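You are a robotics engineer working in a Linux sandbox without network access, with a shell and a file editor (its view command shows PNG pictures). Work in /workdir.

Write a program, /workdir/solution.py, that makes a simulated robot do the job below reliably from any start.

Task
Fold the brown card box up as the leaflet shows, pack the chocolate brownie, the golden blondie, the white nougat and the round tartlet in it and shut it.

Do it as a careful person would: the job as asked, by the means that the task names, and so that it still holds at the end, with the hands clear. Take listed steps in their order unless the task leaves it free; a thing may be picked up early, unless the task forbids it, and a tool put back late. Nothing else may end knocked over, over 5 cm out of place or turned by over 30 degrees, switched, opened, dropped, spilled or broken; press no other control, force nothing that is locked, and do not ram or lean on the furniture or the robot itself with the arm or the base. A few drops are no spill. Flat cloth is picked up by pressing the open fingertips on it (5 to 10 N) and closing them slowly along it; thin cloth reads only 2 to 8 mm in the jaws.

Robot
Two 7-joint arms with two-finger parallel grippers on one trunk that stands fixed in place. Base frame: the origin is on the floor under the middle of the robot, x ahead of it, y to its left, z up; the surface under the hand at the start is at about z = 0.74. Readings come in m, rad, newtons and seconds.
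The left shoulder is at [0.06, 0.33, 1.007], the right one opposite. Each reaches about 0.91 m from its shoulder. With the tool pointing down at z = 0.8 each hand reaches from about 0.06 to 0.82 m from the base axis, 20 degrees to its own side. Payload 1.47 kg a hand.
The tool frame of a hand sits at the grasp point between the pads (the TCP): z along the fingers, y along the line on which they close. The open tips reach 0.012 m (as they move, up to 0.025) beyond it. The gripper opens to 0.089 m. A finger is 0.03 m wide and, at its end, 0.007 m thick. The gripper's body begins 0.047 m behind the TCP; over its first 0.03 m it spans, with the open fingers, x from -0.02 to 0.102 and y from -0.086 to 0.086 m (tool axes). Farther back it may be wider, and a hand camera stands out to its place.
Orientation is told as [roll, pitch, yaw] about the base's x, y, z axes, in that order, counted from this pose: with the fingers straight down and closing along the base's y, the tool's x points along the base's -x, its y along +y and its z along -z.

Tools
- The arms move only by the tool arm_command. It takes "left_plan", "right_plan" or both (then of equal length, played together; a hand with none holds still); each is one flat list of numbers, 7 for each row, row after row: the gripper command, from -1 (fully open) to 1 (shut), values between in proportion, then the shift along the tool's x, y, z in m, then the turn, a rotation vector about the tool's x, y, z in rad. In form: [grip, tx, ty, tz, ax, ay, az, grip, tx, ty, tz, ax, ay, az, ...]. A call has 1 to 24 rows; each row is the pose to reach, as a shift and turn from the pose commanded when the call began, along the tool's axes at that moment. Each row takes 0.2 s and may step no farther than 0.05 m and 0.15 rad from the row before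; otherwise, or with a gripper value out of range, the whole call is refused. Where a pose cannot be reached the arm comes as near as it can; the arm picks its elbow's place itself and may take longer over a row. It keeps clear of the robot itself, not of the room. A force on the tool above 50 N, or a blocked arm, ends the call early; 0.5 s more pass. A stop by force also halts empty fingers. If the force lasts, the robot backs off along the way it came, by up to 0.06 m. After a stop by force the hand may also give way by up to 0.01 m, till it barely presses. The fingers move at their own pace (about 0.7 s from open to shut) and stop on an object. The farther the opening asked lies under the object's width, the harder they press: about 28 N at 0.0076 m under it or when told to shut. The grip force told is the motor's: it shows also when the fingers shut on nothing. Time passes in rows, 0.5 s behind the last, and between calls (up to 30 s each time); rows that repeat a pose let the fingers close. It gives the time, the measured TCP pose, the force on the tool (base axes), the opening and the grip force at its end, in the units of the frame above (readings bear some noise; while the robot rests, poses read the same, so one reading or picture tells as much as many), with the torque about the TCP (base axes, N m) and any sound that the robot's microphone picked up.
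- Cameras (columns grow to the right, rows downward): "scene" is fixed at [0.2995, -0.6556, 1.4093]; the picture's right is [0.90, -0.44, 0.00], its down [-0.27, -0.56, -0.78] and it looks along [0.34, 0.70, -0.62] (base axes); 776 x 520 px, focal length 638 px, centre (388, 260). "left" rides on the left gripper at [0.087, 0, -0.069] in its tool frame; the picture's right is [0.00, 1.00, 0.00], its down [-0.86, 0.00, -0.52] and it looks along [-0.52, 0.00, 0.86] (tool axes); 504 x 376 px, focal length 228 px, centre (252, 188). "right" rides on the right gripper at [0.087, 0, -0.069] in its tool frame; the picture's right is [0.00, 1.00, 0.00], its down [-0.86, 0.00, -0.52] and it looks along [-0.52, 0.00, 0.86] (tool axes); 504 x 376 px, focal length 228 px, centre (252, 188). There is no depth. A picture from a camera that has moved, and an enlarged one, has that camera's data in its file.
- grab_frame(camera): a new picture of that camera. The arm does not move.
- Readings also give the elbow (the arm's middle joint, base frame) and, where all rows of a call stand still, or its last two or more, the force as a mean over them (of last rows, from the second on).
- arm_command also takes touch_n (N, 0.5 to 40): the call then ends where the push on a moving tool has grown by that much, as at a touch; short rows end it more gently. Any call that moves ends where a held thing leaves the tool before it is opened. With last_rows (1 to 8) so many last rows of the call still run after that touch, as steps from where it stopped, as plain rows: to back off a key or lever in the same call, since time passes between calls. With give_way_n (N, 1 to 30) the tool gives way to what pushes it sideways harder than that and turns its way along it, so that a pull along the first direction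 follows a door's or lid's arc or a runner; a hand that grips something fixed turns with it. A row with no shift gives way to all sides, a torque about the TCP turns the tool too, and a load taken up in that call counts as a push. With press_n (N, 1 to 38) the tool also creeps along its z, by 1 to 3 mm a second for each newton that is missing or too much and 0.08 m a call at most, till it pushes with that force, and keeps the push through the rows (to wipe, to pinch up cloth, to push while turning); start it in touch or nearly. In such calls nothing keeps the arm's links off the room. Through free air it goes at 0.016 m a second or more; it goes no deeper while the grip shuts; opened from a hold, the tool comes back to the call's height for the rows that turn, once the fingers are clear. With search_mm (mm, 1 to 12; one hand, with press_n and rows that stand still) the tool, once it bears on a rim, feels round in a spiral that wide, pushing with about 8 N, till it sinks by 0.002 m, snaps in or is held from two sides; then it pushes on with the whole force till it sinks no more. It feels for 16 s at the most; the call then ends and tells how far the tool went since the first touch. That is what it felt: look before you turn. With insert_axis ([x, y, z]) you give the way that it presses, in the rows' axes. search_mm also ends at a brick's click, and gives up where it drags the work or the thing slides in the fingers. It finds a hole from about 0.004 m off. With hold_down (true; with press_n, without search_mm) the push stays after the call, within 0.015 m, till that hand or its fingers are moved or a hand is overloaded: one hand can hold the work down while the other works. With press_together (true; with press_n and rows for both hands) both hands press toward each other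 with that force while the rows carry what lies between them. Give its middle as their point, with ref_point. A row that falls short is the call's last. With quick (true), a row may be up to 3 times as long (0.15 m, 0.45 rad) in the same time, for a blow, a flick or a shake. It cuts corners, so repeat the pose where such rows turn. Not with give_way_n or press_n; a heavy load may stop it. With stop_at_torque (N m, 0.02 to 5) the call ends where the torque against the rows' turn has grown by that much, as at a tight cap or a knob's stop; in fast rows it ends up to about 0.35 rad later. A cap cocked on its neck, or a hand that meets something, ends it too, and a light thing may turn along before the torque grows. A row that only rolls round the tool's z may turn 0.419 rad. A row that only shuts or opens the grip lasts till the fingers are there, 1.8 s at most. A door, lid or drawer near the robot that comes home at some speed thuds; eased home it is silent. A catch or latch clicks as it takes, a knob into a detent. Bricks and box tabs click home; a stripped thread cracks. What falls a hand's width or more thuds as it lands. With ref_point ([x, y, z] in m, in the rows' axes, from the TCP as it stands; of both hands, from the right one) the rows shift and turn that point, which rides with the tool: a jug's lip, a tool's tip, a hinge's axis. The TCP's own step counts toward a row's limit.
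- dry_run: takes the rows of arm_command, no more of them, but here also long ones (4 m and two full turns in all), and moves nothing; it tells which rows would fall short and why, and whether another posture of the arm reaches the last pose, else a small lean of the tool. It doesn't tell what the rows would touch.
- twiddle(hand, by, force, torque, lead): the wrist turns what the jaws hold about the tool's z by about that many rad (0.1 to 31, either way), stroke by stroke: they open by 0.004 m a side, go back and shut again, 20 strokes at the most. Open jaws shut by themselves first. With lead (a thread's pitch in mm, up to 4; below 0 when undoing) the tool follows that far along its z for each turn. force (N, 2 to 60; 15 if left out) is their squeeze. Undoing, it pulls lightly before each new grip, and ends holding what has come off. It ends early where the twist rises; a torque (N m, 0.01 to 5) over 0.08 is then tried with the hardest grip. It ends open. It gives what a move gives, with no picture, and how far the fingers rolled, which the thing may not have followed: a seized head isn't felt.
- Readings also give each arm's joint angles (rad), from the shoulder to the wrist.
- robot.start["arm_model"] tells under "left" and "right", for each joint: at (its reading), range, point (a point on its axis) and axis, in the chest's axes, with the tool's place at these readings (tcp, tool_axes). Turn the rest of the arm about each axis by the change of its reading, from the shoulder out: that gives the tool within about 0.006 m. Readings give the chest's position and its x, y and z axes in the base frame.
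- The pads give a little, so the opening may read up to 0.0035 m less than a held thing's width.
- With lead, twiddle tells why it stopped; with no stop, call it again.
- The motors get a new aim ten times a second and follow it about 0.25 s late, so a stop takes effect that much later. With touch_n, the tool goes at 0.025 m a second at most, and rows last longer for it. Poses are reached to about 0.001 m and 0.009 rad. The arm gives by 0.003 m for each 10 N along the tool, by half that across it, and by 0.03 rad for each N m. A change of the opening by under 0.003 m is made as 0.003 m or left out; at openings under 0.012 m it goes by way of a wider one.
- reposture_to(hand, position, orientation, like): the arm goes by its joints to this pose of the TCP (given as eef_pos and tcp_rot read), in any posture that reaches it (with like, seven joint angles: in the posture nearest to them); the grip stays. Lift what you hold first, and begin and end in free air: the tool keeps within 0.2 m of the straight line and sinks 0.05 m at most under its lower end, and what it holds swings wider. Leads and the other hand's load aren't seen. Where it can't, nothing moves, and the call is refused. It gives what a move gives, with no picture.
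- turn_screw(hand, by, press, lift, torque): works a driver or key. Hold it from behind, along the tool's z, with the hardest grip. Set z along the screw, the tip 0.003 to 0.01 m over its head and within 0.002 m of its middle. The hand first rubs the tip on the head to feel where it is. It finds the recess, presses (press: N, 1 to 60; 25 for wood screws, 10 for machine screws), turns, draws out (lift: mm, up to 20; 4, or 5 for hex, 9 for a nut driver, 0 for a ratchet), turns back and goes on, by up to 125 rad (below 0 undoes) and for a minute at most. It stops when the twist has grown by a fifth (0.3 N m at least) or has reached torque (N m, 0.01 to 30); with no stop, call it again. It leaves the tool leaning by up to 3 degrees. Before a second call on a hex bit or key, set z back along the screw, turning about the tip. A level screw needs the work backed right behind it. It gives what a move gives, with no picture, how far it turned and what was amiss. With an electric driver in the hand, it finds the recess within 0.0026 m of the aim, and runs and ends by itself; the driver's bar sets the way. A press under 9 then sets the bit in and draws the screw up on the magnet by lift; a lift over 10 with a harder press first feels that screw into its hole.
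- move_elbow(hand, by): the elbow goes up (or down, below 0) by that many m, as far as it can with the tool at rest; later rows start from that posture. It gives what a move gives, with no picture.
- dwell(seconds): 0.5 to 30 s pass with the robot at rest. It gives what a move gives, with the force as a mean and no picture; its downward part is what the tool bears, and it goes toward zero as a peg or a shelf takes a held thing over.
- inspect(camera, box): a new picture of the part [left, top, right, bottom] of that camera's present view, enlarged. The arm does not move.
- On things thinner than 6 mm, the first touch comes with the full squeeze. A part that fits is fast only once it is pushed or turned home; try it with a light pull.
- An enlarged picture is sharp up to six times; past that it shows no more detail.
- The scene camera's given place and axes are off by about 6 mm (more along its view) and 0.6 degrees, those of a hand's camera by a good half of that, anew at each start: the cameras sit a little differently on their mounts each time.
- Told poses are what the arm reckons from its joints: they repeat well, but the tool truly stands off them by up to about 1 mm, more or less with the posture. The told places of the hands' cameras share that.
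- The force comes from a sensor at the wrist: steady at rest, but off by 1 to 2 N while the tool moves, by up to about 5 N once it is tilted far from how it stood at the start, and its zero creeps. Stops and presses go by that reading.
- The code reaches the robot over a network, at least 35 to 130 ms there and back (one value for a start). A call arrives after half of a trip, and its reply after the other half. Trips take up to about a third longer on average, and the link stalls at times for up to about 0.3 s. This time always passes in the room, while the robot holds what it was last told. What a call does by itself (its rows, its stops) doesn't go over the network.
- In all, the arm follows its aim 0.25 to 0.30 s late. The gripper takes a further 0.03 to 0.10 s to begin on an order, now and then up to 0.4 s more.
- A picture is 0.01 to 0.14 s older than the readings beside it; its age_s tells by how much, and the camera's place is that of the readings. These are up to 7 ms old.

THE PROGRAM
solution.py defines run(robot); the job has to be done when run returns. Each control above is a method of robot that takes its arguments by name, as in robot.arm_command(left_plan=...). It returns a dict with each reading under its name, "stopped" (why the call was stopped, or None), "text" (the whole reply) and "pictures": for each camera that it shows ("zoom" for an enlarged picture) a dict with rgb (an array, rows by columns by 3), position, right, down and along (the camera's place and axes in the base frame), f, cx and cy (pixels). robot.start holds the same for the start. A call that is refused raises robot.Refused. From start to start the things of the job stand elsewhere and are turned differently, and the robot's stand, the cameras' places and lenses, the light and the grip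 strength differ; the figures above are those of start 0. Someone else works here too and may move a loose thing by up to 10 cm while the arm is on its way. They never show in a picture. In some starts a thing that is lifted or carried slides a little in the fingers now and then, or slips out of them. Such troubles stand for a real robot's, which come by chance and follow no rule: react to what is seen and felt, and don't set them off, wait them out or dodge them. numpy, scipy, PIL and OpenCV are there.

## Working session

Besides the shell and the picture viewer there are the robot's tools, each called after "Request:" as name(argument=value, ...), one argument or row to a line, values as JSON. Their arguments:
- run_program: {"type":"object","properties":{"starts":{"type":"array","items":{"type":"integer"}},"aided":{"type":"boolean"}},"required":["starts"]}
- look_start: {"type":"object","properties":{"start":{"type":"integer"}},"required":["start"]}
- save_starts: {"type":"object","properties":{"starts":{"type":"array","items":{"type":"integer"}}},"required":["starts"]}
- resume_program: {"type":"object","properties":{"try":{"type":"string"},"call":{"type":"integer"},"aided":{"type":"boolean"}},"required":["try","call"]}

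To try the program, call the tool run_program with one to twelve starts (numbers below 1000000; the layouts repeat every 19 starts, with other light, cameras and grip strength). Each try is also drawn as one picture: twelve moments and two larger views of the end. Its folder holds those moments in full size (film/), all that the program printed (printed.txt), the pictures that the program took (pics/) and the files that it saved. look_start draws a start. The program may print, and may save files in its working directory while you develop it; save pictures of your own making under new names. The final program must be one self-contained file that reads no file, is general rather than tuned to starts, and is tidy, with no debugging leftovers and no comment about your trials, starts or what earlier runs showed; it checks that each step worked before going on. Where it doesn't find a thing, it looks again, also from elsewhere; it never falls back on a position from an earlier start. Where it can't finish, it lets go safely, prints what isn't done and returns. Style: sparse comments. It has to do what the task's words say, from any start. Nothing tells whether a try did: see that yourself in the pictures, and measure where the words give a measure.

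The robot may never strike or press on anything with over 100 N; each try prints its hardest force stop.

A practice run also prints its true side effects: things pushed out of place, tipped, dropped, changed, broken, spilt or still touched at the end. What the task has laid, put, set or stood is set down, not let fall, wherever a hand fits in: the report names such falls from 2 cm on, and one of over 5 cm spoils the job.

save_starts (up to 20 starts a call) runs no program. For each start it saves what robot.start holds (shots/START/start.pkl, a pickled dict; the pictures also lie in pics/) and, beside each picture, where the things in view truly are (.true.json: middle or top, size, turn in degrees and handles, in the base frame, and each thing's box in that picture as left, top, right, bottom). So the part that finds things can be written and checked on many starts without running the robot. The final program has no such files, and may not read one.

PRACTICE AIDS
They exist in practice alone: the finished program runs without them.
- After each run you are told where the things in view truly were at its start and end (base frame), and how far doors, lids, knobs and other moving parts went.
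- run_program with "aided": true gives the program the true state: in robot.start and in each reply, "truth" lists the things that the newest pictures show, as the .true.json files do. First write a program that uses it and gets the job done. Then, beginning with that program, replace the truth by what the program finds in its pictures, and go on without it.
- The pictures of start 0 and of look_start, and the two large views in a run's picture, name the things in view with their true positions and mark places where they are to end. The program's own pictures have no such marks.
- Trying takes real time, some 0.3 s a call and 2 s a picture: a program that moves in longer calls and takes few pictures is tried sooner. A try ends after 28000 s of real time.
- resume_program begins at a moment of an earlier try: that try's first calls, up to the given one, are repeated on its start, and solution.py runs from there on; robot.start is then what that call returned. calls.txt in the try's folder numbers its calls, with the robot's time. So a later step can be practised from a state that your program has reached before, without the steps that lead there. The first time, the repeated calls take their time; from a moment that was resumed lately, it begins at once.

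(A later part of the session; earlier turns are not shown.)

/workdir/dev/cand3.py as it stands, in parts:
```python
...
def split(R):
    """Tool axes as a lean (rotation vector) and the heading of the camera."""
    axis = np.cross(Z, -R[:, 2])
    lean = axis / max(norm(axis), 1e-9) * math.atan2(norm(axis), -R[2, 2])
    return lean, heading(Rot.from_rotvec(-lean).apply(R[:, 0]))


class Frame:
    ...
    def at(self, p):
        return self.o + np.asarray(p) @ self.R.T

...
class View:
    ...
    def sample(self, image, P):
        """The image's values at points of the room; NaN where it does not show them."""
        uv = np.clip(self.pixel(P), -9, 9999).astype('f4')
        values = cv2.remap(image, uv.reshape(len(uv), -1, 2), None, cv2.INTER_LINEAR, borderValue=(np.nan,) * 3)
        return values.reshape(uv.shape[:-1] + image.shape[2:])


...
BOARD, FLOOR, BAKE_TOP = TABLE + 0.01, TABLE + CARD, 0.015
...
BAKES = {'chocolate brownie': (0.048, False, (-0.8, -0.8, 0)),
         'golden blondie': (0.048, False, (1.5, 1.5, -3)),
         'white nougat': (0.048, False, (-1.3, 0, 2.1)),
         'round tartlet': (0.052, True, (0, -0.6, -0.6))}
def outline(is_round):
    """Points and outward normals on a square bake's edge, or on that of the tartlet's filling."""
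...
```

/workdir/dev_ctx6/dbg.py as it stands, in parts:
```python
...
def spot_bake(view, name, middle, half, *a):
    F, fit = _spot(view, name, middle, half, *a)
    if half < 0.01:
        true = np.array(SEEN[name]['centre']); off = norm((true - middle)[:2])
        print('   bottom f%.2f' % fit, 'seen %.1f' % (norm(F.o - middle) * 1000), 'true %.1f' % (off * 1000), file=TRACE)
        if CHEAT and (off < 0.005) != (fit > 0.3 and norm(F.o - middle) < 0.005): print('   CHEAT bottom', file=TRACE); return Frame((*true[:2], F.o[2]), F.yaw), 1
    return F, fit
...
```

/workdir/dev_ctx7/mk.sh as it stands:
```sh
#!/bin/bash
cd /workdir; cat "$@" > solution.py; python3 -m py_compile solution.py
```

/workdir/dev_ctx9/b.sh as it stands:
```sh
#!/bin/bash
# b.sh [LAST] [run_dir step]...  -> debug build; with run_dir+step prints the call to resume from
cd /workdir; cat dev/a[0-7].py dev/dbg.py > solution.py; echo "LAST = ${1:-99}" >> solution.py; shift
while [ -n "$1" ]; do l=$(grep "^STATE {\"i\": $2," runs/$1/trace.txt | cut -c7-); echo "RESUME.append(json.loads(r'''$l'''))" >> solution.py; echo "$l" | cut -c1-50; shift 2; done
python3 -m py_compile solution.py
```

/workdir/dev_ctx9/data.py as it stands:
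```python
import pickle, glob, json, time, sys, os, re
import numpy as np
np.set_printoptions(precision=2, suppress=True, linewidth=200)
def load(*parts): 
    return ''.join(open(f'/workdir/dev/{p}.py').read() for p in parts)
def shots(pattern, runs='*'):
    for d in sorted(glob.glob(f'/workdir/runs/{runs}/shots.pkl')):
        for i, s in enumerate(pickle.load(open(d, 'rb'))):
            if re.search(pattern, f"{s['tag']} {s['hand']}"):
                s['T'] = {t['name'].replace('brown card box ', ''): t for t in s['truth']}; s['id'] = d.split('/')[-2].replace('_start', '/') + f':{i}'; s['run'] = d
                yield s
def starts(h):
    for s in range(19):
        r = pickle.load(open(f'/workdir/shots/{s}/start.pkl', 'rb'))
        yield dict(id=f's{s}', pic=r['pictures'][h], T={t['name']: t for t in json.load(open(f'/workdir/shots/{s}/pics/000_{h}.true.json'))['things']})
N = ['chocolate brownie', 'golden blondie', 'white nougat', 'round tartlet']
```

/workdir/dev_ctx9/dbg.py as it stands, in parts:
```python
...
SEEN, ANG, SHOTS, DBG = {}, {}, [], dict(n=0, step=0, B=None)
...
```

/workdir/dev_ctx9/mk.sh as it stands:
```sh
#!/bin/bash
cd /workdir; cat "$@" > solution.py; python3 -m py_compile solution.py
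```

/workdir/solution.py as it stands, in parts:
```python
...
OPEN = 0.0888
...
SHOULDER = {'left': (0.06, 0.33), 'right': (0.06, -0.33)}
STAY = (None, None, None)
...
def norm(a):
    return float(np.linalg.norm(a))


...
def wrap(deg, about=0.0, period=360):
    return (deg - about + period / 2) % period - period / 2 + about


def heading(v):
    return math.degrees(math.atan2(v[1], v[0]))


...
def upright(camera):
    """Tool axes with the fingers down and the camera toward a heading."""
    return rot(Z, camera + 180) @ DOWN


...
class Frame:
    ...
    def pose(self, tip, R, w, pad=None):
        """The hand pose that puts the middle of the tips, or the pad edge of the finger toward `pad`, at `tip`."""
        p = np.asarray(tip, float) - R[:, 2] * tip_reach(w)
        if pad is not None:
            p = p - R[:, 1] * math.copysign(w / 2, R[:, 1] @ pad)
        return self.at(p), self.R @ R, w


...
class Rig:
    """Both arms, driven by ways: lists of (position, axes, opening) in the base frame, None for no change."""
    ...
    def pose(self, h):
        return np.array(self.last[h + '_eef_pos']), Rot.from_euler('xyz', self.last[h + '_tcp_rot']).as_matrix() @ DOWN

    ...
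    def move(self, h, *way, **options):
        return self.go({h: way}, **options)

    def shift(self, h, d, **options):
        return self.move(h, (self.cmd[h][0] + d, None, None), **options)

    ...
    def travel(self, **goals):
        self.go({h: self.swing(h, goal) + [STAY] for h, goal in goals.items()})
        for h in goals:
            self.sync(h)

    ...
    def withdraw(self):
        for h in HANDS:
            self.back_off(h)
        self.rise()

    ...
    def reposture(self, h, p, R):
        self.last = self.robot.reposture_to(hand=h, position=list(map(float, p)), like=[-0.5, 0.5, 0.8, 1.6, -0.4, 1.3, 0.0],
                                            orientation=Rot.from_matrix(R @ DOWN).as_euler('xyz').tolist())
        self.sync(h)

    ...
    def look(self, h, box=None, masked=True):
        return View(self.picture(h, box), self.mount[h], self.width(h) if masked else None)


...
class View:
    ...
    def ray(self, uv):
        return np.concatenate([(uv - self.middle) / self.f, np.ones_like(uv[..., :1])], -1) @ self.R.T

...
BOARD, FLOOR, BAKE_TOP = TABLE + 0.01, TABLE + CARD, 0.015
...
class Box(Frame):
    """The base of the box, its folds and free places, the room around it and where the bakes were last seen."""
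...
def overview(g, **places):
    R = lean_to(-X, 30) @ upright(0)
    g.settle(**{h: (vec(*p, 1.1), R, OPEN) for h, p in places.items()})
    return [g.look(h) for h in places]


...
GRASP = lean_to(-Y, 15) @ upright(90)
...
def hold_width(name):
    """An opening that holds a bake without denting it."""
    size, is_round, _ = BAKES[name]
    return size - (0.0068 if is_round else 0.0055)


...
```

```bash
cd /workdir && sed -n 290,312p solution.py; echo ...; sed -n 377,430p solution.py; echo ...; sed -n 540,726p solution.py; echo ...; sed -n 1323,1390p solution.py
```

```text
    return target + height * (Z + toward(camera) * sin(16 - lean)) - R @ CAMERA, R, w


# The blank, in the frame of its base: x to the right, y toward the lid.

HALF_X, HALF_Y, EAR_Y, WALL, RIM, CARD = 0.0865, 0.0765, 0.0732, 0.045, 0.0068, 0.003
INNER, LID, LID_X, FLAP = 0.0455, 0.1433, 0.0822, 0.037
MIDDLE = vec(0, 0.06, 0)
TOE = vec(0, -HALF_Y - CARD / 2, 0)
OUTLINE = np.array([(s * x, y, 0) for s in (-1, 1)
                    for x, y in ((0.08, -0.176), (0.132, -0.131), (0.132, 0.126), (0.12, 0.24), (0.065, 0.302))])

# How a line looks: the contrast of a dark line, of a cut edge's dots or, below 0, of a change of shade
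SCORE, CUT, CORNER = 0.04, 0.1, -0.08

# name: parent, middle of the crease, way out from it, length, half width
PANELS = {'front': (None, (0, -HALF_Y), -Y, WALL, 0.083),
          'rim': ('front', (0, -HALF_Y - WALL), -Y, RIM, 0.083),
          'inner': ('rim', (0, -HALF_Y - WALL - RIM), -Y, INNER, 0.08),
          'back': (None, (0, HALF_Y), Y, WALL, 0.083),
          'lid': ('back', (0, HALF_Y + WALL), Y, LID, LID_X),
          'tuck': ('lid', (0, HALF_Y + WALL + LID), Y, FLAP, 0.076),
          **{('side', s): (None, (s * HALF_X, 0), s * X, WALL, 0.074) for s in (-1, 1)},
...
class View:
    def __init__(self, picture, mount=np.zeros(6), opening=None):
        self.f, self.middle = picture['f'], vec(picture['cx'], picture['cy']) - 0.5
        self.told = np.array(picture['position']), np.column_stack([picture[k] for k in ('right', 'down', 'along')])
        self.remount(mount)
        self.colour = np.log(np.asarray(picture['rgb'], 'f4') + 10)
        if opening is not None:
            self.colour[self.fingers(opening)] = np.nan
        self.grey = self.colour.mean(2)

    def remount(self, mount):
        p, R = self.told
        self.p, self.R = p + R @ mount[:3], R @ Rot.from_rotvec(mount[3:]).as_matrix()

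    def fingers(self, w):
        mask, axes = np.zeros(self.colour.shape[:2], 'u1'), np.array([(0, 1, 0), (-0.857, 0, -0.515), (-0.515, 0, 0.857)])
        for s in (-1, 1):
            corners = [(x, s * (w / 2 + y), tip_reach(w) + z) for x in (-0.02, 0.02)
                       for y, z in ((-0.004, 0.003), (0.011, 0.003), (0.026, -0.046), (-0.004, -0.075), (0.06, -0.075))]
            q = (corners - CAMERA) @ axes.T
            cv2.fillConvexPoly(mask, cv2.convexHull((q[:, :2] / q[:, 2:] * self.f + self.middle).astype('i4')), 1)
        mask[round(self.middle[1] + 0.715 * self.f):] = 1
        return mask > 0

    def pixel(self, P):
        q = (P - self.p) @ self.R
        return q[..., :2] / np.maximum(q[..., 2:], 1e-3) * self.f + self.middle

    def around(self, P):
        """The part of the picture to enlarge for a closer look at a point."""
        size = vec(*self.grey.shape[::-1])
        middle = np.clip(self.pixel(P), 0.28 * size, 0.72 * size)
        return [round(x) for x in (*(middle - 0.28 * size), *(middle + 0.28 * size))]

    def ray(self, uv):
        return np.concatenate([(uv - self.middle) / self.f, np.ones_like(uv[..., :1])], -1) @ self.R.T

    def sample(self, image, P):
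        """The image's values at points of the room; NaN where it does not show them."""
        uv = np.clip(self.pixel(P), -9, 9999).astype('f4')
        values = cv2.remap(image, uv.reshape(len(uv), -1, 2), None, cv2.INTER_LINEAR, borderValue=(np.nan,) * 3)
        return values.reshape(uv.shape[:-1] + image.shape[2:])


def grid(middle, half, step, z):
    x, y = (middle[i] + step * np.arange(-round(half / step), round(half / step) + 1) for i in (0, 1))
    return np.stack(np.meshgrid(x, y, [z], indexing='ij'), -1)[:, :, 0]


def blur(image, sigma):
    return cv2.GaussianBlur(image, (2 * math.ceil(2 * sigma) + 1,) * 2, sigma)


def search(view, folds, middle, half, yaws, step=0.003):
...

BOARD, FLOOR, BAKE_TOP = TABLE + 0.01, TABLE + CARD, 0.015
# name: width, round or not, the mix of log colours that is about 1 higher on its top than around it
BAKES = {'chocolate brownie': (0.048, False, (-0.8, -0.8, 0)),
         'golden blondie': (0.048, False, (1.5, 1.5, -3)),
         'white nougat': (0.048, False, (-1.3, 0, 2.1)),
         'round tartlet': (0.052, True, (0, -0.6, -0.6))}


def outline(is_round):
    """Points and outward normals on a square bake's edge, or on that of the tartlet's filling."""
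    if is_round:
        N = np.array([toward(a) for a in range(0, 360, 18)])
        return 0.022 * N, N
    N = np.repeat([X, Y, -X, -Y], 5, 0)
    return 0.0237 * N + np.cross(Z, N) * np.tile(np.linspace(-0.018, 0.018, 5), 4)[:, None], N


def spot_bake(view, name, middle, half, foot=BOARD):
    """Where within `half` of `middle` a bake's outline fits best, and how well (1 at most)."""
    _, is_round, mix = BAKES[name]
    tone, (edge, normals), yaw = view.colour @ np.array(mix, 'f4'), outline(is_round), 0
    pixel = norm(view.p - (*middle[:2], foot)) / view.f
    for half, step, turn in ((half, 0.004, 15), (0.004, 0.001, 3), (0.001, 0.00033, 1)):
        places, gap, fits = grid(middle, half, step, foot).reshape(-1, 1, 3), max(0.75 * step, 1.2 * pixel, 0.001), []
        soft = blur(tone, max(0.5, 0.5 * gap / pixel))
        for a in [0] if is_round else yaw + turn * np.arange(-3, 4):
            P, N = places + edge @ rot(Z, a).T, normals @ rot(Z, a).T
            P[..., 2] += BAKE_TOP * (is_round | (np.sum(N * (view.p - P), -1) < 0))
            score = np.tanh(2 * np.nan_to_num(view.sample(soft, P - N * gap) - view.sample(soft, P + N * gap))).mean(1)
            fits.append((score.max(), a, places[score.argmax(), 0]))
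        score, yaw, middle = max(fits, key=lambda fit: fit[0])
    return Frame(middle, yaw), score


def unmoved(before, after, F):
    """Whether a bake's top shows in a second view where it did in the first."""
    top, area = (np.nan_to_num(view.sample(blur(view.grey, 1), grid(F.o, half, 0.001, F.o[2] + BAKE_TOP + 0.003)))
                 for view, half in ((before, 0.016), (after, 0.022)))
    return cv2.matchTemplate(area, top, cv2.TM_CCOEFF_NORMED).max() > 0.45


def free_depth(views):
    """The x of the table's near edge and of the leaflet's foot, where the wood's warm colour ends."""
    G = grid((0.6, -0.1), 0.384, 0.004, TABLE)
    warm = np.array([view.sample(blur(view.colour[..., 0] - view.colour[..., 2], 1), G) for view in views])
    steps = np.clip(warm[:, 4:84] - warm[:, :80], -0.15, 0.15)
    i = np.argmax(np.nansum(steps, (0, 2)) / (np.isfinite(steps).sum((0, 2)) + 20)) + 2
    edge = G[i, 0, 0]
    pallor = np.fmin(*[np.nanmedian(shown[i + 3:i + 60]) - shown for shown in warm])
    far = G[((pallor > 0.17) & (G[..., 1] < 0.02) & (G[..., 0] > edge + 0.45)).sum(1) > 8, 0, 0]
    return edge, far.min() if len(far) else edge + 0.53


def floor_view(view, B):
    """The colours in the box on the level of a bake's top, in steps of 2 mm."""
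    return view.sample(blur(view.colour, 1), B.at(grid((0, 0), 0.08, 0.002, CARD + BAKE_TOP)))


def landed(before, after):
    """Where in the box a bake has come to lie, from the change of hue between two floor views; None if nothing has."""
    change = np.nan_to_num(after - before - np.nanmedian(after - before, (0, 1))).std(2)
    cover = cv2.blur(np.clip(change / 0.1, 0, 1).astype('f4'), (23, 23), borderType=cv2.BORDER_CONSTANT)
    i, j = np.unravel_index(cover.argmax(), cover.shape)
    return 0.002 * vec(i - 40, j - 40, 0) if cover.max() > 0.5 else None


# Finding things

PARKED = {'left': (vec(0.44, 0.2, 1.0), upright(0), OPEN), 'right': (vec(0.42, -0.46, 1.0), upright(0), OPEN)}
PLACES = (0.034, 0.033), (-0.034, 0.033), (0.034, -0.027), (-0.034, -0.027)


class Box(Frame):
    """The base of the box, its folds and free places, the room around it and where the bakes were last seen."""

    def __init__(self):
        super().__init__((0.55, -0.15, TABLE), -100)
        self.folds, self.bakes, self.free = {}, {}, list(PLACES)
        self.edge = self.far = self.side = self.floor = None


def apart(F, G):
    return norm(F.o - G.o) + 0.002 * abs(F.yaw - G.yaw)


def overview(g, **places):
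    R = lean_to(-X, 30) @ upright(0)
    g.settle(**{h: (vec(*p, 1.1), R, OPEN) for h, p in places.items()})
    return [g.look(h) for h in places]


def find_box(g, B):
    """A faint sight of the box counts once it is seen at the same spot from another place."""
    faint = []
    for place in ((0.44, -0.2), (0.36, -0.3), (0.5, -0.1), (0.36, -0.1), (0.52, -0.25)):
        view, = overview(g, right=place)
        F, fit = refine([view], search(view, B.folds, (place[0] + 0.09, place[1] + 0.04), 0.3, np.arange(-280, 80, 2)), B.folds)
        if fit > 0.42 or any(apart(F, G) < 0.02 for G in faint):
            return B.put(F.o, F.yaw)
        faint += [F] * (fit > 0.22)
    raise Failed('the box is not to be seen')


def find_bake(g, B, name, view=None):
    for place in ((0.44, 0.2), (0.36, 0.3), (0.5, 0.1), (0.4, 0.0)):
        view = view or overview(g, left=place)[0]
        F, fit = spot_bake(view, name, (B.edge + 0.31, place[1]), 0.29)
        if fit > 0.58:
            return F
        view = None
    raise Failed(f'the {name} is not to be seen')


def survey(g, B):
    for h, y in zip(HANDS, (0.25, -0.3)):
        g.reposture(h, (0.45, y, 1.0), upright(0))
    views = overview(g, left=(0.44, 0.2), right=(0.44, -0.2))
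    B.edge, B.far = free_depth(views)
    B.bakes = {name: find_bake(g, B, name, views[0]) for name in BAKES}
    B.side = min(F.o[1] for F in B.bakes.values()) - 0.08
    find_box(g, B)


def above(B, hands=HANDS, camera=0, height=0.3):
    middle = B.at((0, -0.025 if 'lid' in B.folds else 0.02, 0))
    return {h: looking(middle + Y * y, camera, height, 10) for h, y in zip(hands, (0.12, -0.12))}


def calibrate(g, B):
    for _ in range(3):
        views = []
        for camera, height in ((55, 0.24), (-60, 0.22), (0, 0.3)):
            g.travel(**above(B, HANDS, camera, height))
            views += [(h, g.look(h)) for h in HANDS]
        F, mounts, fit = fit_mounts(views, B)
        if fit > 0.6:
            g.mount = mounts
            return B.put(F.o, F.yaw)
        g.settle(left=PARKED['left'])
        find_box(g, B)
    raise Failed('the views of the blank do not agree')


def locate(views, B):
    """The best fit near the last place or anywhere around it; the walls leave the place along them open, so that is tried in steps."""
    guesses = B, search(views[0], B.folds, B.o, 0.12, B.yaw + np.arange(-40, 41, 2))
    fits = [refine(views, Frame(F.at(Y * y), F.yaw), B.folds) for F in guesses for y in np.linspace(-0.033, 0.033, 7)]
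    return max(fits, key=lambda found: found[1] - min(0.12, 5 * apart(found[0], B)))


def view_box(g, B, hands=HANDS):
    """Look at the box from above and note where it is; gives the views."""
    for _ in range(4):
        g.settle(**above(B, hands))
        views = [g.look(h) for h in hands]
        views += [g.look(h, view.around(B.at(0.02 * Z))) for h, view in zip(hands, views)]
        F, fit = locate(views, B)
        if fit < 0.35:
            g.settle(left=PARKED['left'])
            find_box(g, B)
            g.settle(right=PARKED['right'])
            continue
        off = apart(F, B)
        B.put(F.o, F.yaw)
        if off < 0.04:
            return views
    raise Failed('the box cannot be made out from above')


def approach(g, B, poses, hands=HANDS):
    """Take the hands to their poses over the box, and after it if it has been moved meanwhile."""
    for _ in range(3):
        g.travel(**poses())
        was, (F, fit) = Frame(B.o, B.yaw), refine([g.look(h) for h in hands], B, B.folds)
        if fit > 0.55 and apart(F, B) < 0.008:
            return
        view_box(g, B, hands)
        if apart(was, B) < 0.005:
            return g.travel(**poses())
        if 'front' not in B.folds:
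            bring(g, B)
            view_box(g, B)
    raise Failed('the box does not stay in its place')


# Sliding the blank to where both hands can work on it
...
def push_in(g, B):
    """Slide the shut box in from the table's edge, if it stands over that."""
    def overhang():
        return B.edge - min(B.at(TOE + side * HALF_X * X)[0] for side in HAND_OF)

    if overhang() > -0.005:
        g.settle(right=PARKED['right'])
        approach(g, B, lambda: dict(left=before_front(B, -0.11, 0.12)), ['left'])
        slide = max(0, overhang() + 0.02)
        g.move('left', before_front(B, -0.1, 0.032), step=0.02)
        g.move('left', before_front(B, TOE[1] + slide, 0.032), step=0.005, touch_n=12)
        B.put(B.at(Y * slide), B.yaw)
        g.move('left', before_front(B, -0.11, 0.04), before_front(B, -0.11, 0.12), step=0.02)
        view_box(g, B)
    return overhang() < 0


def lay_out(g, B):
    survey(g, B)
    bring(g, B)
    calibrate(g, B)
    return True


def finish(g, B):
    g.settle(**PARKED)
    return True


STEPS = [('laying the blank out', 3, lay_out),
         ('raising the right wall', 3, raise_side, 1),
         ('raising the left wall', 3, raise_side, -1),
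         ('folding the left ears in', 3, fold_ears, -1),
         ('folding the right ears in', 3, fold_ears, 1),
         ('raising the front wall', 3, raise_front),
         ('locking the front wall', 1, roll_front),
         ('bending the lid up', 3, bend_flaps),
         *[(f'packing the {name}', 8, pack_bake, name) for name in BAKES],
         ('shutting the lid', 3, shut_lid),
         ('pushing the box in from the edge', 2, push_in),
         ('taking the hands away', 1, finish)]


def attempt(g, B, tries, step, *args):
    """Gives None once a step has worked, else why it has not; after a miss the hands let go and rise."""
    for _ in range(tries):
        try:
            if step(g, B, *args):
                return None
            why = 'the check afterwards fails'
        except (Failed, g.robot.Refused) as error:
            why = str(error)
        g.withdraw()
    return why


def run(robot):
    g, B = Rig(robot), Box()
    for i, (title, *step) in enumerate(STEPS):
        why = attempt(g, B, *step)
        if why:
            print(f'Gave up {title}: {why}. Not done:', ', '.join(later[0] for later in STEPS[i:-1]) or 'nothing else')
            return
    print('The box is folded, packed and shut.')
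```

```bash
cd /workdir && ls dev && sed -n 330,425p runs/079_start146/calls.txt | paste - - - && cat runs/079_start146/pics/351_left.json && echo && ls runs/079_start146/pics | tail -50 | paste - - - - - -
```

```text
a0.py
a1.py
a2.py
a3.py
a4.py
a5.py
a6.py
a7.py
b.sh
cand3.py
core.py
d0.py
data.py
dbg.py
ed.py
fake.py
final_candidate_1.py
final_candidate_2.py
l6.sh
last.sh
mk.sh
mont.py
mounts.pkl
old
ortho.py
p.sh
poses.json
probe_grip.py
s0.py
s1.py
s2.py
s3.py
s4.py
s5.py
sheet.py
sheet2.py
sheet3.py
show.py
showi.py
smoke.py
sum.sh
t1.py
t2.py
t3.py
top.py
trk.py
v1.py
x1.py
x2.py
330 608.3 s arm_command	331 609.8 s arm_command	332 610.8 s reposture_to
333 610.9 s grab_frame	334 611.1 s inspect	335 614.7 s arm_command
336 614.8 s grab_frame	337 616.9 s arm_command	338 618.9 s arm_command
339 620.9 s arm_command	340 621.8 s arm_command	341 621.9 s grab_frame
342 623.2 s arm_command	343 624.6 s arm_command	344 627.7 s arm_command
345 630.5 s arm_command	346 632.0 s arm_command	347 633.6 s arm_command
348 635.1 s arm_command	349 636.7 s arm_command	350 637.9 s reposture_to
351 638.0 s grab_frame	352 638.2 s inspect	353 641.4 s arm_command
354 641.5 s grab_frame	355 643.4 s arm_command	356 645.5 s arm_command
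357 647.7 s arm_command	358 648.6 s arm_command	359 648.7 s grab_frame
360 650.0 s arm_command	361 651.8 s arm_command	362 652.9 s dwell
363 654.0 s dwell	364 655.2 s dwell	365 656.3 s dwell
366 657.8 s arm_command	367 659.4 s arm_command	368 660.6 s arm_command
369 662.5 s arm_command	370 663.5 s reposture_to	371 663.6 s grab_frame
372 663.7 s inspect	373 667.4 s arm_command	374 668.3 s reposture_to
375 668.4 s grab_frame	376 670.6 s arm_command	377 672.7 s arm_command
378 675.4 s arm_command	379 675.5 s grab_frame	380 677.4 s arm_command
381 679.4 s arm_command	382 681.6 s arm_command	383 682.5 s arm_command
384 682.6 s grab_frame	385 683.6 s arm_command	386 685.1 s arm_command
387 687.3 s arm_command	388 690.2 s arm_command	389 691.6 s arm_command
390 693.3 s arm_command	391 694.7 s arm_command	392 696.2 s arm_command
393 697.6 s reposture_to	394 697.8 s grab_frame	395 697.9 s inspect
396 701.2 s arm_command	397 702.0 s reposture_to	398 703.1 s reposture_to
399 703.3 s grab_frame	400 703.4 s grab_frame	401 703.6 s inspect
402 703.7 s inspect	403 708.7 s arm_command	404 708.8 s grab_frame
405 709.0 s grab_frame	406 711.1 s arm_command	407 713.8 s arm_command
408 716.2 s arm_command	409 722.8 s dwell	410 723.9 s arm_command
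411 727.5 s arm_command	412 728.9 s arm_command	413 732.1 s arm_command
414 735.2 s arm_command	415 741.8 s dwell	416 743.0 s arm_command
417 744.9 s arm_command	418 745.8 s arm_command	419 747.8 s arm_command
420 749.2 s reposture_to	421 750.4 s reposture_to	422 750.5 s grab_frame
423 750.6 s grab_frame	424 750.8 s inspect	425 750.9 s inspect
{"position": [0.4138, 0.1149, 0.8672], "right": [-0.9396, 0.3423, -0.0015], "down": [0.3283, 0.9024, 0.2792], "along": [0.0969, 0.2619, -0.9602], "f": 228.1, "cx": 252.0, "cy": 188.0, "age_s": 0.097}
403_left.json	403_left.png	408_left.json	408_left.png	420_left.json	420_left.png
421_zoom.json	421_zoom.png	424_left.json	424_left.png	429_left.json	429_left.png
434_left.json	434_left.png	444_left.json	444_left.png	445_zoom.json	445_zoom.png
449_left.json	449_left.png	450_right.json	450_right.png	451_zoom.json	451_zoom.png
452_zoom.json	452_zoom.png	455_left.json	455_left.png	456_right.json	456_right.png
474_left.json	474_left.png	475_right.json	475_right.png	476_zoom.json	476_zoom.png
477_zoom.json	477_zoom.png	479_left.json	479_left.png	480_right.json	480_right.png
495_left.json	495_left.png	496_right.json	496_right.png	497_zoom.json	497_zoom.png
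498_zoom.json	498_zoom.png				
```

```bash
cd /workdir && python3 - <<'E'
from PIL import Image
d='runs/079_start146/pics/'
A=Image.new('RGB',(504*3,376*2))
for i,f in enumerate(['346_left','351_left','362_left','365_left','370_left','389_left']):
    A.paste(Image.open(d+f+'.png').convert('RGB'),(i%3*504,i//3*376))
A.save('view/o146c.png')
E
```

```text
(no output)
```

View /workdir/view/o146c.png

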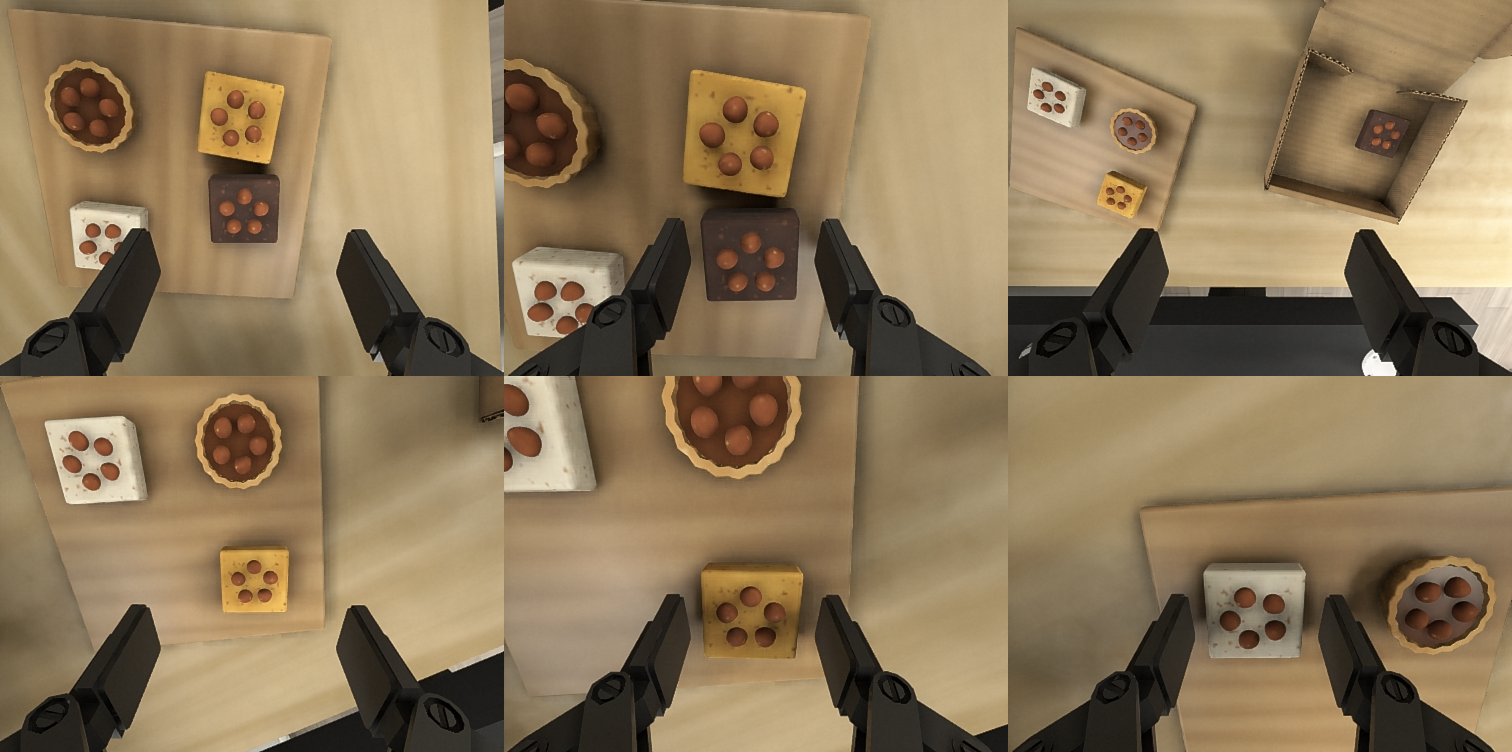

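```bash
cd /workdir && cat dev/dbg.py dev/mk.sh dev/b.sh dev/data.py 2>/dev/null | head -120; cat > dev/t146.py <<'E'
import sys,json,numpy as np
from PIL import Image
sys.path.insert(0,'.')
import solution as S
def V(f,w=None):
    j=json.load(open(f+'.json')); j['rgb']=np.asarray(Image.open(f+'.png').convert('RGB'))
    return S.View(j,np.zeros(6),w)
d='runs/079_start146/pics/'
def bp(v,uv,z):
    r=v.ray(np.array(uv,float)); return v.p+r*(z-v.p[2])/r[2]
v=V(d+'346_left',S.OPEN)
print('346 by hand', np.mean([bp(v,uv,0.765) for uv in ((209,181),(279,181),(278,243),(211,243))],0))
for foot in (S.BOARD,S.FLOOR):
    F,fit=S.spot_bake(v,'chocolate brownie',bp(v,(244,210),0.765),0.12,foot); print(F.o,F.yaw,fit)
v=V(d+'351_left',0.066)
print('351 by hand', np.mean([bp(v,uv,0.765) for uv in ((197,220),(296,220),(293,300),(203,300))],0))
F,fit=S.spot_bake(v,'chocolate brownie',bp(v,(247,260),0.765),0.02); print(F.o,F.yaw,fit)
E
python3 dev/t146.py
```

```text
import pickle, inspect, json
np.set_printoptions(precision=4, suppress=True, linewidth=200)
SEEN, ANG, SHOTS, DBG = {}, {}, [], dict(n=0, step=0, B=None)
try: TRACE = open('trace.txt', 'w', buffering=1)
except OSError: TRACE = open('/dev/null', 'w')
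NAMES = {'front': 'front wall', 'rim': 'wall top', 'inner': 'inner wall', 'back': 'back wall', 'lid': 'lid', 'tuck': 'lid flap'}
for s_, n_ in ((-1, 'left'), (1, 'right')):
    NAMES.update({('side', s_): n_ + ' side', ('wing', s_): n_ + ' lid wing', ('ear', s_, -1): n_ + ' front ear', ('ear', s_, 1): n_ + ' back ear'})
def truth(r):
    T = {t['name'].replace('brown card box ', ''): t for t in r.get('truth', [])}
    SEEN.update(T); return T
def true_frame(T):
    b = T.get('brown card box')
    if not b: return None
    pts = [((0, 0), b['centre'][:2])] + [(p, T[k]['pivot'][:2]) for k, p in (('front wall', (0, -HALF_Y)), ('back wall', (0, HALF_Y)), ('left side', (-HALF_X, 0)), ('right side', (HALF_X, 0))) if k in T and 'pivot' in T[k]]
    f = lambda x: np.r_[np.concatenate([Frame((*x[:2], 0), x[2]).at((*p, 0))[:2] - q for p, q in pts]), (x[2] - b['yaw']) * 0.001]
    x = least_squares(f, [*b['centre'][:2], b['yaw']]).x
    return Frame((*x[:2], TABLE), wrap(x[2], -100))
def where():
    st = [f for f in inspect.stack(0) if f.function not in ('where', 'note', 'call', 'go', 'move', 'shift', 'travel', 'look', 'wait', '<lambda>', '<genexpr>', '<listcomp>', 'run', 'look_kept', 'picture', 'locate', 'settle', 'reposture', 'rise') and f.filename.endswith('solution.py')]
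    return '<'.join(f'{f.function}:{f.lineno}' for f in st[:2])
def changes(T, every=False):
    out = []
    for k, v in sorted(T.items()):
        if 'now' in v and abs(v['now'] - (0 if every else ANG.get(k, 0))) > 1.5:
            out.append(f"{''.join(w[0] for w in k.split()) if ' ' in k else k}={v['now']:.0f}")
            if not every: ANG[k] = v['now']
        elif not every and (k in BAKES or k == 'brown card box') and 'centre' in v:
            now = np.r_[v['centre'], v['yaw'] * 0.001, v['tilt'] * 0.001]
            if k in ANG and np.abs(now - ANG[k]).max() > 0.0015: out.append(f"{k.split()[-1]}{v['centre']}{v['yaw']:.0f}/{v['tilt']}".replace(' ', ''))
            if k not in ANG or np.abs(now - ANG[k]).max() > 0.0015: ANG[k] = now
    return ' '.join(out)
class Spy:
    def __init__(s, robot): s.r = robot; s.start = robot.start; s.Refused = robot.Refused; truth(robot.start)
    def __getattr__(s, name):
        def call(**k):
            r = getattr(s.r, name)(**k); DBG['n'] += 1; T = truth(r); DBG['reply'] = r
            if name not in ('grab_frame', 'inspect'):
                R = DBG['B'].R if DBG['B'] else np.eye(3); t = f"{DBG['n']} {where()} {changes(T)}"
                for h in HANDS:
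                    F = np.array(r[h + '_ft_force']) @ R; q = np.array(r[h + '_joint angles'])
                    if np.abs(F).max() > 1.5 or r[h + '_grip_force'] > 0.7: t += f" |{h[0]}{np.round(F).astype(int).tolist()} w{r[h + '_grip_width']*1000:.1f} g{r[h + '_grip_force']:.1f}".replace(', ', ',')
                    if min((q - (-3.05, -2.02, -3.05, -0.05, -3.05, -1.66, -3.05)).min(), ((3.05, 2.06, 3.05, 3.16, 3.05, 3.1, 3.05) - q).min()) < 0.06: t += f" LIM{h[0]}{np.round(q, 1).tolist()}".replace(', ', ',')
                odd = [l[:150] for l in r['text'].split(chr(10)) if any(w in l for w in ('short', 'reach', 'heard'))] + [(r['stopped'] or '')[:90]] * bool(r['stopped'])
                print(t, *(['!!'] + odd) * bool(odd), file=TRACE)
            return r
        return call
_init = Rig.__init__
Rig.__init__ = lambda g, robot: _init(g, Spy(robot))
def look_kept(g, h, box):
    r = g.robot.inspect(camera=h, box=box) if box else g.robot.grab_frame(camera=h); B = DBG['B']; pic = r['pictures']['zoom' if box else h]
    SHOTS.append(dict(tag=f"{DBG['step']} {where()}", hand=h, zoom=bool(box), pic={k: (np.array(v) if k == 'rgb' else v) for k, v in pic.items()}, truth=r.get('truth', []), w=g.width(h), mount=g.mount[h],
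                      B=(B.o, B.yaw, dict(B.folds)), seen=dict(SEEN), hands={k: (*g.pose(k), g.width(k)) for k in HANDS}, n=DBG['n']))
    return pic
Rig.picture = look_kept
def now_true(n):
    T = {t['name'].replace('brown card box ', ''): t for s in SHOTS[-n:] for t in s['truth']}
    return T, true_frame(T)
_locate = locate
def locate(views, B):
    F, fit = _locate(views, B); T, G = now_true(len(views))
    if G:
        print('   locate', where(), 'off %.1f' % (apart(F, B) * 1000), 'err', np.round(G.local(F.o)[:2] * 1000, 1), round(F.yaw - G.yaw, 1), 'f%.2f' % fit, file=TRACE)
        if apart(F, G) > 0.005 or fit < 0.4: print('   WRONG locate', round(apart(F, G) * 1000), round(fit, 2), file=TRACE)
    return F, fit
_gauge = gauge
def gauge(views, B, name, *a):
    angle = _gauge(views, B, name, *a); true = SEEN[NAMES[name]]['now']
    print('   gauge', NAMES[name], angle, 'true %.0f' % true, file=TRACE)
    if abs(angle - true) > (4 if name == 'lid' else 6): print('   WRONG gauge', NAMES[name], angle, round(true), file=TRACE)
    return angle
_landed = landed
def landed(*a):
    at = _landed(*a); name = list(BAKES)[DBG['step'] - 8]; true = DBG['B'].local(SEEN[name]['centre'])
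    print('   landed', at if at is None else np.round(at * 1000), 'true', np.round(true * 1000), file=TRACE)
    if CHEAT and (at is None) != (np.abs(true[:2]).max() > 0.07): print('   CHEAT landed', file=TRACE); return true if at is None else None
    return at
_unmoved = unmoved
def unmoved(a, b, F):
    ok = _unmoved(a, b, F); name = list(BAKES)[DBG['step'] - 8]; off = norm((np.array(SEEN[name]['centre']) - F.o)[:2])
    print('   bottom', ok, 'true %.1f' % (off * 1000), file=TRACE)
    if ok != (off < 0.007): print('   WRONG bottom', ok, round(off * 1000), file=TRACE)
    return ok
def verdict(ok):
    if not ok: print('FAIL check', file=TRACE)
    return ok
CHEAT = False
def mark(g, B, i, title):
    DBG.update(step=i, B=B); b = SEEN.get('brown card box', {})
    print(f"== {i} {title} call {DBG['n']} t={g.last['clock']:.0f}", changes(SEEN, True), b.get('centre'), b.get('yaw'), file=TRACE)
    print('JOINTS', *[np.round(g.last[h + '_joint angles'], 1).tolist() for h in HANDS], file=TRACE)
    state = dict(i=i, n=DBG['n'], clock=g.last['clock'], B=[*B.o, B.yaw], folds=repr(B.folds), room=[B.edge, B.far, B.side], mount={h: list(m) for h, m in g.mount.items()}, w={h: g.cmd[h][2] for h in HANDS}, bakes={n: [*F.o, F.yaw] for n, F in B.bakes.items()})
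    print('STATE', json.dumps(state, default=float), file=TRACE)
    pickle.dump(SHOTS, open('shots.pkl', 'wb'))
    if i == 99: print('t=%.0f' % g.last['clock'], changes(SEEN, True), *[np.round(B.local(SEEN[n]['centre']) * 1000).astype(int).tolist() for n in BAKES if n in SEEN])
def begin(g, B):
    DBG['B'] = B
    if not RESUME: return 0
    S = min(RESUME, key=lambda S: np.abs(np.array(S['key']) - np.r_[g.pose('left')[0], g.pose('right')[0]]).sum() if 'key' in S else abs(S['clock'] - g.last['clock']))
    B.put(S['B'][:3], S['B'][3]); B.folds = eval(S['folds']); B.edge, B.far, B.side = S['room']; g.mount = {h: np.array(m) for h, m in S['mount'].items()}; DBG['n'] = S['n']
    for h in HANDS: g.cmd[h][2] = S['w'][h]
    B.bakes = {n: Frame(v[:3], v[3]) for n, v in S['bakes'].items()}
    if S['i'] == 6:
        g.cmd['left'] = list(Crease(g, B, 'left', vec(-0.035, -HALF_Y, 0), -Y, 0.0965, 180).pad(-0.034, 0.053, 25, 0.025))
        B.o = B.at(OFFSET)
    B.free = list(PLACES[max(0, S['i'] - 8):])
    if 8 <= S['i'] <= 11: B.floor = floor_view(g.look('left'), B)
    return S['i']
def run(robot):
    g, B = Rig(robot), Box(); global RNG
    RNG = np.random.default_rng(int(np.array(robot.start['pictures']['left']['rgb']).sum()) if 'left' in robot.start.get('pictures', {}) else 0)
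    def logged(step):
        def f(*a):
            try: return verdict(step(*a))
            except Exception as e: print('FAIL', e, file=TRACE); raise
        return f
    for i, (title, tries, step, *args) in list(enumerate(STEPS))[begin(g, B):]:
        mark(g, B, i, title)
346 by hand [0.44073645 0.1797227  0.765     ]
[0.43741822 0.16868608 0.75      ] -20 0.5558024
[0.43908822 0.16902608 0.743     ] -24 0.4984625
351 by hand [0.43990468 0.17975702 0.765     ]
[0.44924603 0.16446136 0.75      ] -27 0.35468003
```

```bash
cd /workdir && tail -n 22 dev/dbg.py; for f in mk.sh b.sh sum.sh last.sh p.sh data.py; do echo "=== $f"; cat dev/$f; done; ls runs/*/shots.pkl | wc -l; du -shc runs/*/shots.pkl | tail -1; ls runs/*/shots.pkl | cut -d/ -f2 | paste -s; nproc
```

```text
    g, B = Rig(robot), Box(); global RNG
    RNG = np.random.default_rng(int(np.array(robot.start['pictures']['left']['rgb']).sum()) if 'left' in robot.start.get('pictures', {}) else 0)
    def logged(step):
        def f(*a):
            try: return verdict(step(*a))
            except Exception as e: print('FAIL', e, file=TRACE); raise
        return f
    for i, (title, tries, step, *args) in list(enumerate(STEPS))[begin(g, B):]:
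        mark(g, B, i, title)
        if i > LAST: break
        why = attempt(g, B, tries, logged(step), *args)
        if why: print('Gave up', title, why); break
    mark(g, B, 99, 'end')
_go, DROPPED, DROP, RNG = Rig.go, set(), 0, np.random.default_rng(0)
def go(g, ways, step=0.04, holding=None, **o):
    if holding and step == 0.04 and DBG['step'] not in DROPPED and (DROPPED.add(DBG['step']) or RNG.random() < DROP):
        rows = g.rows(holding, ways[holding], 0.02); k = int(RNG.integers(0, len(rows) - 1))
        _go(g, {holding: rows[:k + 1]}); _go(g, {holding: [(None, None, 0.062)]})
        print('   !! DROP at', np.round(DBG['B'].local(g.pose(holding)[0]) * 1000), file=TRACE)
    return _go(g, ways, step, holding, **o)
Rig.go = go
RESUME, LAST, OFFSET = [], 99, (0, 0, 0)
=== mk.sh
#!/bin/bash
cd /workdir; cat "$@" > solution.py; python3 -m py_compile solution.py
=== b.sh
#!/bin/bash
# b.sh [LAST] [run_dir step]...  -> debug build; with run_dir+step prints the call to resume from
cd /workdir; cat dev/a[0-7].py dev/dbg.py > solution.py; echo "LAST = ${1:-99}" >> solution.py; shift
while [ -n "$1" ]; do l=$(grep "^STATE {\"i\": $2," runs/$1/trace.txt | cut -c7-); echo "RESUME.append(json.loads(r'''$l'''))" >> solution.py; echo "$l" | cut -c1-50; shift 2; done
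python3 -m py_compile solution.py
=== sum.sh
#!/bin/bash
# sum.sh run -> one compact block per start
for d in /workdir/runs/$1_start*; do echo "## ${d##*_} $(grep '^== 99' $d/trace.txt | cut -d' ' -f4- | cut -c1-150)"; 
awk '/^==/{s=$2} /FAIL|WRONG|!!/ && !/heard: click, click$/ && !/stopped in row [0-9]* .left hand.: the force on the tool changed/ {print s": "$0}' $d/trace.txt | sed -E 's/(left|right) hand out of reach, approached as far as the arm can/OOR-\1/; s/ +/ /g; s/\|[lr]\[[^|!]*//g; s/(brownie|blondie|tartlet|nougat|box)\[[^ ]* //g' | cut -c1-150 | uniq | head -${2:-8}; done
=== last.sh
#!/bin/bash
ls -d /workdir/runs/* | sort -V | tail -${1:-1} | head -1
=== p.sh
#!/bin/bash
# print head of the last run's printed.txt (the part that the tool reply cuts)
f=$(/workdir/dev/last.sh)/printed.txt; n=$(wc -c < $f); head -c $((n>1800 ? n-1800 : 0)) $f | cut -c1-${1:-200}
=== data.py
import pickle, glob, json, time, sys, os, re
import numpy as np
np.set_printoptions(precision=2, suppress=True, linewidth=200)
def load(*parts): 
    return ''.join(open(f'/workdir/dev/{p}.py').read() for p in parts)
def shots(pattern, runs='*'):
    for d in sorted(glob.glob(f'/workdir/runs/{runs}/shots.pkl')):
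        for i, s in enumerate(pickle.load(open(d, 'rb'))):
            if re.search(pattern, f"{s['tag']} {s['hand']}"):
                s['T'] = {t['name'].replace('brown card box ', ''): t for t in s['truth']}; s['id'] = d.split('/')[-2].replace('_start', '/') + f':{i}'; s['run'] = d
                yield s
def starts(h):
    for s in range(19):
        r = pickle.load(open(f'/workdir/shots/{s}/start.pkl', 'rb'))
        yield dict(id=f's{s}', pic=r['pictures'][h], T={t['name']: t for t in json.load(open(f'/workdir/shots/{s}/pics/000_{h}.true.json'))['things']})
N = ['chocolate brownie', 'golden blondie', 'white nougat', 'round tartlet']
79
2.3G	total
047_start1	047_start2	047_start3	047_start4	048_start1	048_start10	048_start16	048_start8	049_start0	049_start12	049_start2	049_start4	049_start8	050_start0	050_start12	050_start4	050_start8	052_start1	052_start10	052_start12	052_start16	052_start2	052_start4	052_start6	052_start9	053_start6	054_start9	055_start10	055_start11	055_start13	055_start14	055_start15	055_start17	055_start18	055_start2	055_start3	055_start5	055_start6	055_start7	060_start14	060_start19	060_start20	060_start21	060_start23	060_start25	060_start27	060_start28	060_start31	060_start34	060_start35	060_start37	062_start20	062_start22	062_start24	062_start26	062_start28	062_start29	062_start32	062_start36	065_start26	066_start26	067_start26	068_start26	069_start26	070_start26	071_start39	071_start40	071_start41	071_start42	071_start43	071_start44	071_start45	071_start46	071_start48	071_start49	071_start51	071_start55	072_start45	073_start41
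2
```

```bash
cd /workdir && cat > dev/mkset.py <<'E'
import sys; sys.path.insert(0,'dev'); from data import *
from collections import Counter
out=[]; c=Counter()
for s in shots(r'hover_over|reach_round|find_bake|overview<|overview:\d+<survey|^(8|9|10|11) view_box'):
    if s['hand']!='left': continue
    if not any(n in s['T'] for n in N): continue
    c[re.sub(r':\d+','',s['tag'].split(' ',1)[1])]+=1
    s.pop('seen',None); s.pop('truth',None); out.append(s)
print(c); pickle.dump(out,open('/tmp/bakeset.pkl','wb'))
print(out[3]['T'][N[0]])
E
python3 dev/mkset.py
```

```text
Counter({'view_box<pack_bake': 303, 'hover_over<reach_round': 270, 'reach_round<carry_bake': 132, 'reach_round<pack_bake': 100, 'view_box<wings_in': 86, 'overview<find_bake': 75, 'overview<survey': 62, 'view_box<tuck_in': 34, 'hover_over<pack_bake': 16, 'view_box<approach': 6})
{'name': 'chocolate brownie', 'centre': [0.546, -0.227, 0.753], 'size': [0.048, 0.048, 0.02], 'yaw': -12.0, 'tilt': 0, 'foot_top_z': [0.743, 0.764]}
```

```bash
cd /workdir && cat > dev/ev.py <<'E'
import sys; sys.path.insert(0,'dev'); from data import *
exec(load('a0','a1','a2'))
from PIL import Image
D=pickle.load(open('/tmp/bakeset.pkl','rb'))
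H=[s for s in D if 'hover_over' in s['tag']]
# colours: top of each bake, wood, near-edge outside
acc={}
for s in H[::3]:
    v=View(s['pic'],s['mount'],s['w'])
    vals={}
    for n in N:
        t=s['T'].get(n)
        if not t or t['tilt']>3: continue
        F=Frame((*t['centre'][:2],t['foot_top_z'][0]),t['yaw'])
        e,nm=outline(BAKES[n][1])
        i=v.sample(v.colour,F.at(e-nm*0.002+Z*BAKE_TOP)[None])[0]; o=v.sample(v.colour,F.at(e+nm*0.012)[None])[0]
        if np.isfinite(i).all() and np.isfinite(o).all(): acc.setdefault(n,[]).append(np.median(i,0)-np.median(o,0))
for n,a in acc.items(): print(n,len(a),np.mean(a,0),np.std(a,0))
im=np.log(np.asarray(Image.open('runs/079_start146/pics/346_left.png').convert('RGB'),'f4')+10)
for y in range(154,190,2): print(y,im[y,235:255].mean(0))
print('wood',im[250:270,235:255].mean((0,1)))
E
python3 dev/ev.py
```

```text
Traceback (most recent call last):
  File "/workdir/dev/ev.py", line 15, in <module>
    e,nm=outline(BAKES[n][1])
         ^^^^^^^
NameError: name 'outline' is not defined
```

```bash
cd /workdir && sed -i "s/exec(load('a0','a1','a2'))/exec(load('a0','a1','a2','a3'))/" dev/ev.py && python3 dev/ev.py
```

```text
chocolate brownie 28 [-0.58 -0.62 -0.46] [0.13 0.14 0.15]
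golden blondie 41 [ 0.33  0.28 -0.04] [0.16 0.17 0.18]
round tartlet 51 [-0.36 -0.55 -0.62] [0.14 0.2  0.26]
white nougat 43 [0.37 0.52 0.71] [0.12 0.12 0.13]
154 [5.4  5.13 4.45]
156 [5.42 5.15 4.48]
158 [5.34 5.08 4.47]
160 [4.66 4.34 3.53]
162 [3.88 3.5  2.81]
164 [3.82 3.52 3.06]
166 [3.87 3.56 3.14]
168 [3.88 3.59 3.17]
170 [3.82 3.52 3.1 ]
172 [3.78 3.49 3.09]
174 [4.08 3.91 3.74]
176 [4.21 4.03 3.91]
178 [4.27 4.04 3.89]
180 [4.44 4.19 4.05]
182 [4.54 4.31 4.18]
184 [4.52 4.29 4.16]
186 [4.49 4.27 4.13]
188 [4.55 4.29 4.13]
wood [5.19 5.03 4.78]
```

```bash
cd /workdir && cat > dev/x3.py <<'E'

def run(robot):
    g, B = Rig(robot), Box(); DBG['B'] = B; DBG['step'] = 8
    rng = np.random.default_rng(int(np.array(robot.start['pictures']['left']['rgb']).sum()))
    g.reposture('right', (0.45, -0.4, 1.0), upright(0)); g.reposture('left', (0.45, 0.25, 1.0), upright(0))
    overview(g, left=(0.44, 0.2))
    TF = lambda n: Frame((*SEEN[n]['centre'][:2], BOARD), SEEN[n]['yaw'])
    names = list(BAKES)
    def hover_over(F, yaws):
        for a in yaws:
            G = Frame(F.o + rng.normal(0, 0.005, 3) * (1, 1, 0), wrap(F.yaw + a, heading(F.o[:2] - SHOULDER['left']) - 90))
            try:
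                g.travel(left=G.pose((0, 0, 0.07), GRASP, OPEN)); g.look('left')
            except Failed: pass
    def shove(n, m):
        F, M = TF(n), TF(m); d = M.o - F.o
        yaw = min((F.yaw + a for a in range(0, 360, 90)), key=lambda a: abs(wrap(a + 90 - heading(d), 0, 360))) if not BAKES[n][1] else heading(d) - 90
        G = Frame(F.o, wrap(yaw, heading(F.o[:2] - SHOULDER['left']) - 90, 180)); w = BAKES[n][0] + 0.018
        g.travel(left=G.pose((0, 0, 0.07), GRASP, w)); g.move('left', G.pose((0, 0, 0.006), GRASP, w), step=0.01, touch_n=3)
        g.move('left', (*G.pose((0, 0, 0.006), GRASP, hold_width(n))[:2], w)); g.move('left', (None, None, hold_width(n)))
        g.shift('left', Z * 0.003, step=0.002)
        g.shift('left', d / norm(d) * (norm(d) - rng.uniform(0.054, 0.062)), step=0.01)
        g.shift('left', -Z * 0.003, step=0.002)
        g.move('left', (None, None, w), STAY, STAY); g.shift('left', Z * 0.07, step=0.02)
        overview(g, left=(0.44, 0.2))
    first = [(0, 1), (0, 2), (1, 0), (2, 0)][int(rng.integers(4))]
    second = {(0, 1): (2, 3), (1, 0): (3, 2), (0, 2): (3, 1), (2, 0): (1, 3)}[first]
    for i, j in (first, second):
        try: shove(names[i], names[j])
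        except Failed as e: print(e); g.withdraw()
        for k in (i, j):
            F = TF(names[k]); F.yaw = wrap(F.yaw, heading(F.o[:2] - SHOULDER['left']) - 90, 90)
            hover_over(F, (-90, 0, 90))
    pickle.dump(SHOTS, open('shots.pkl', 'wb'))
E
cat dev/a[0-7].py dev/dbg.py dev/x3.py > solution.py && python3 -m py_compile solution.py
```

```text
(no output)
```

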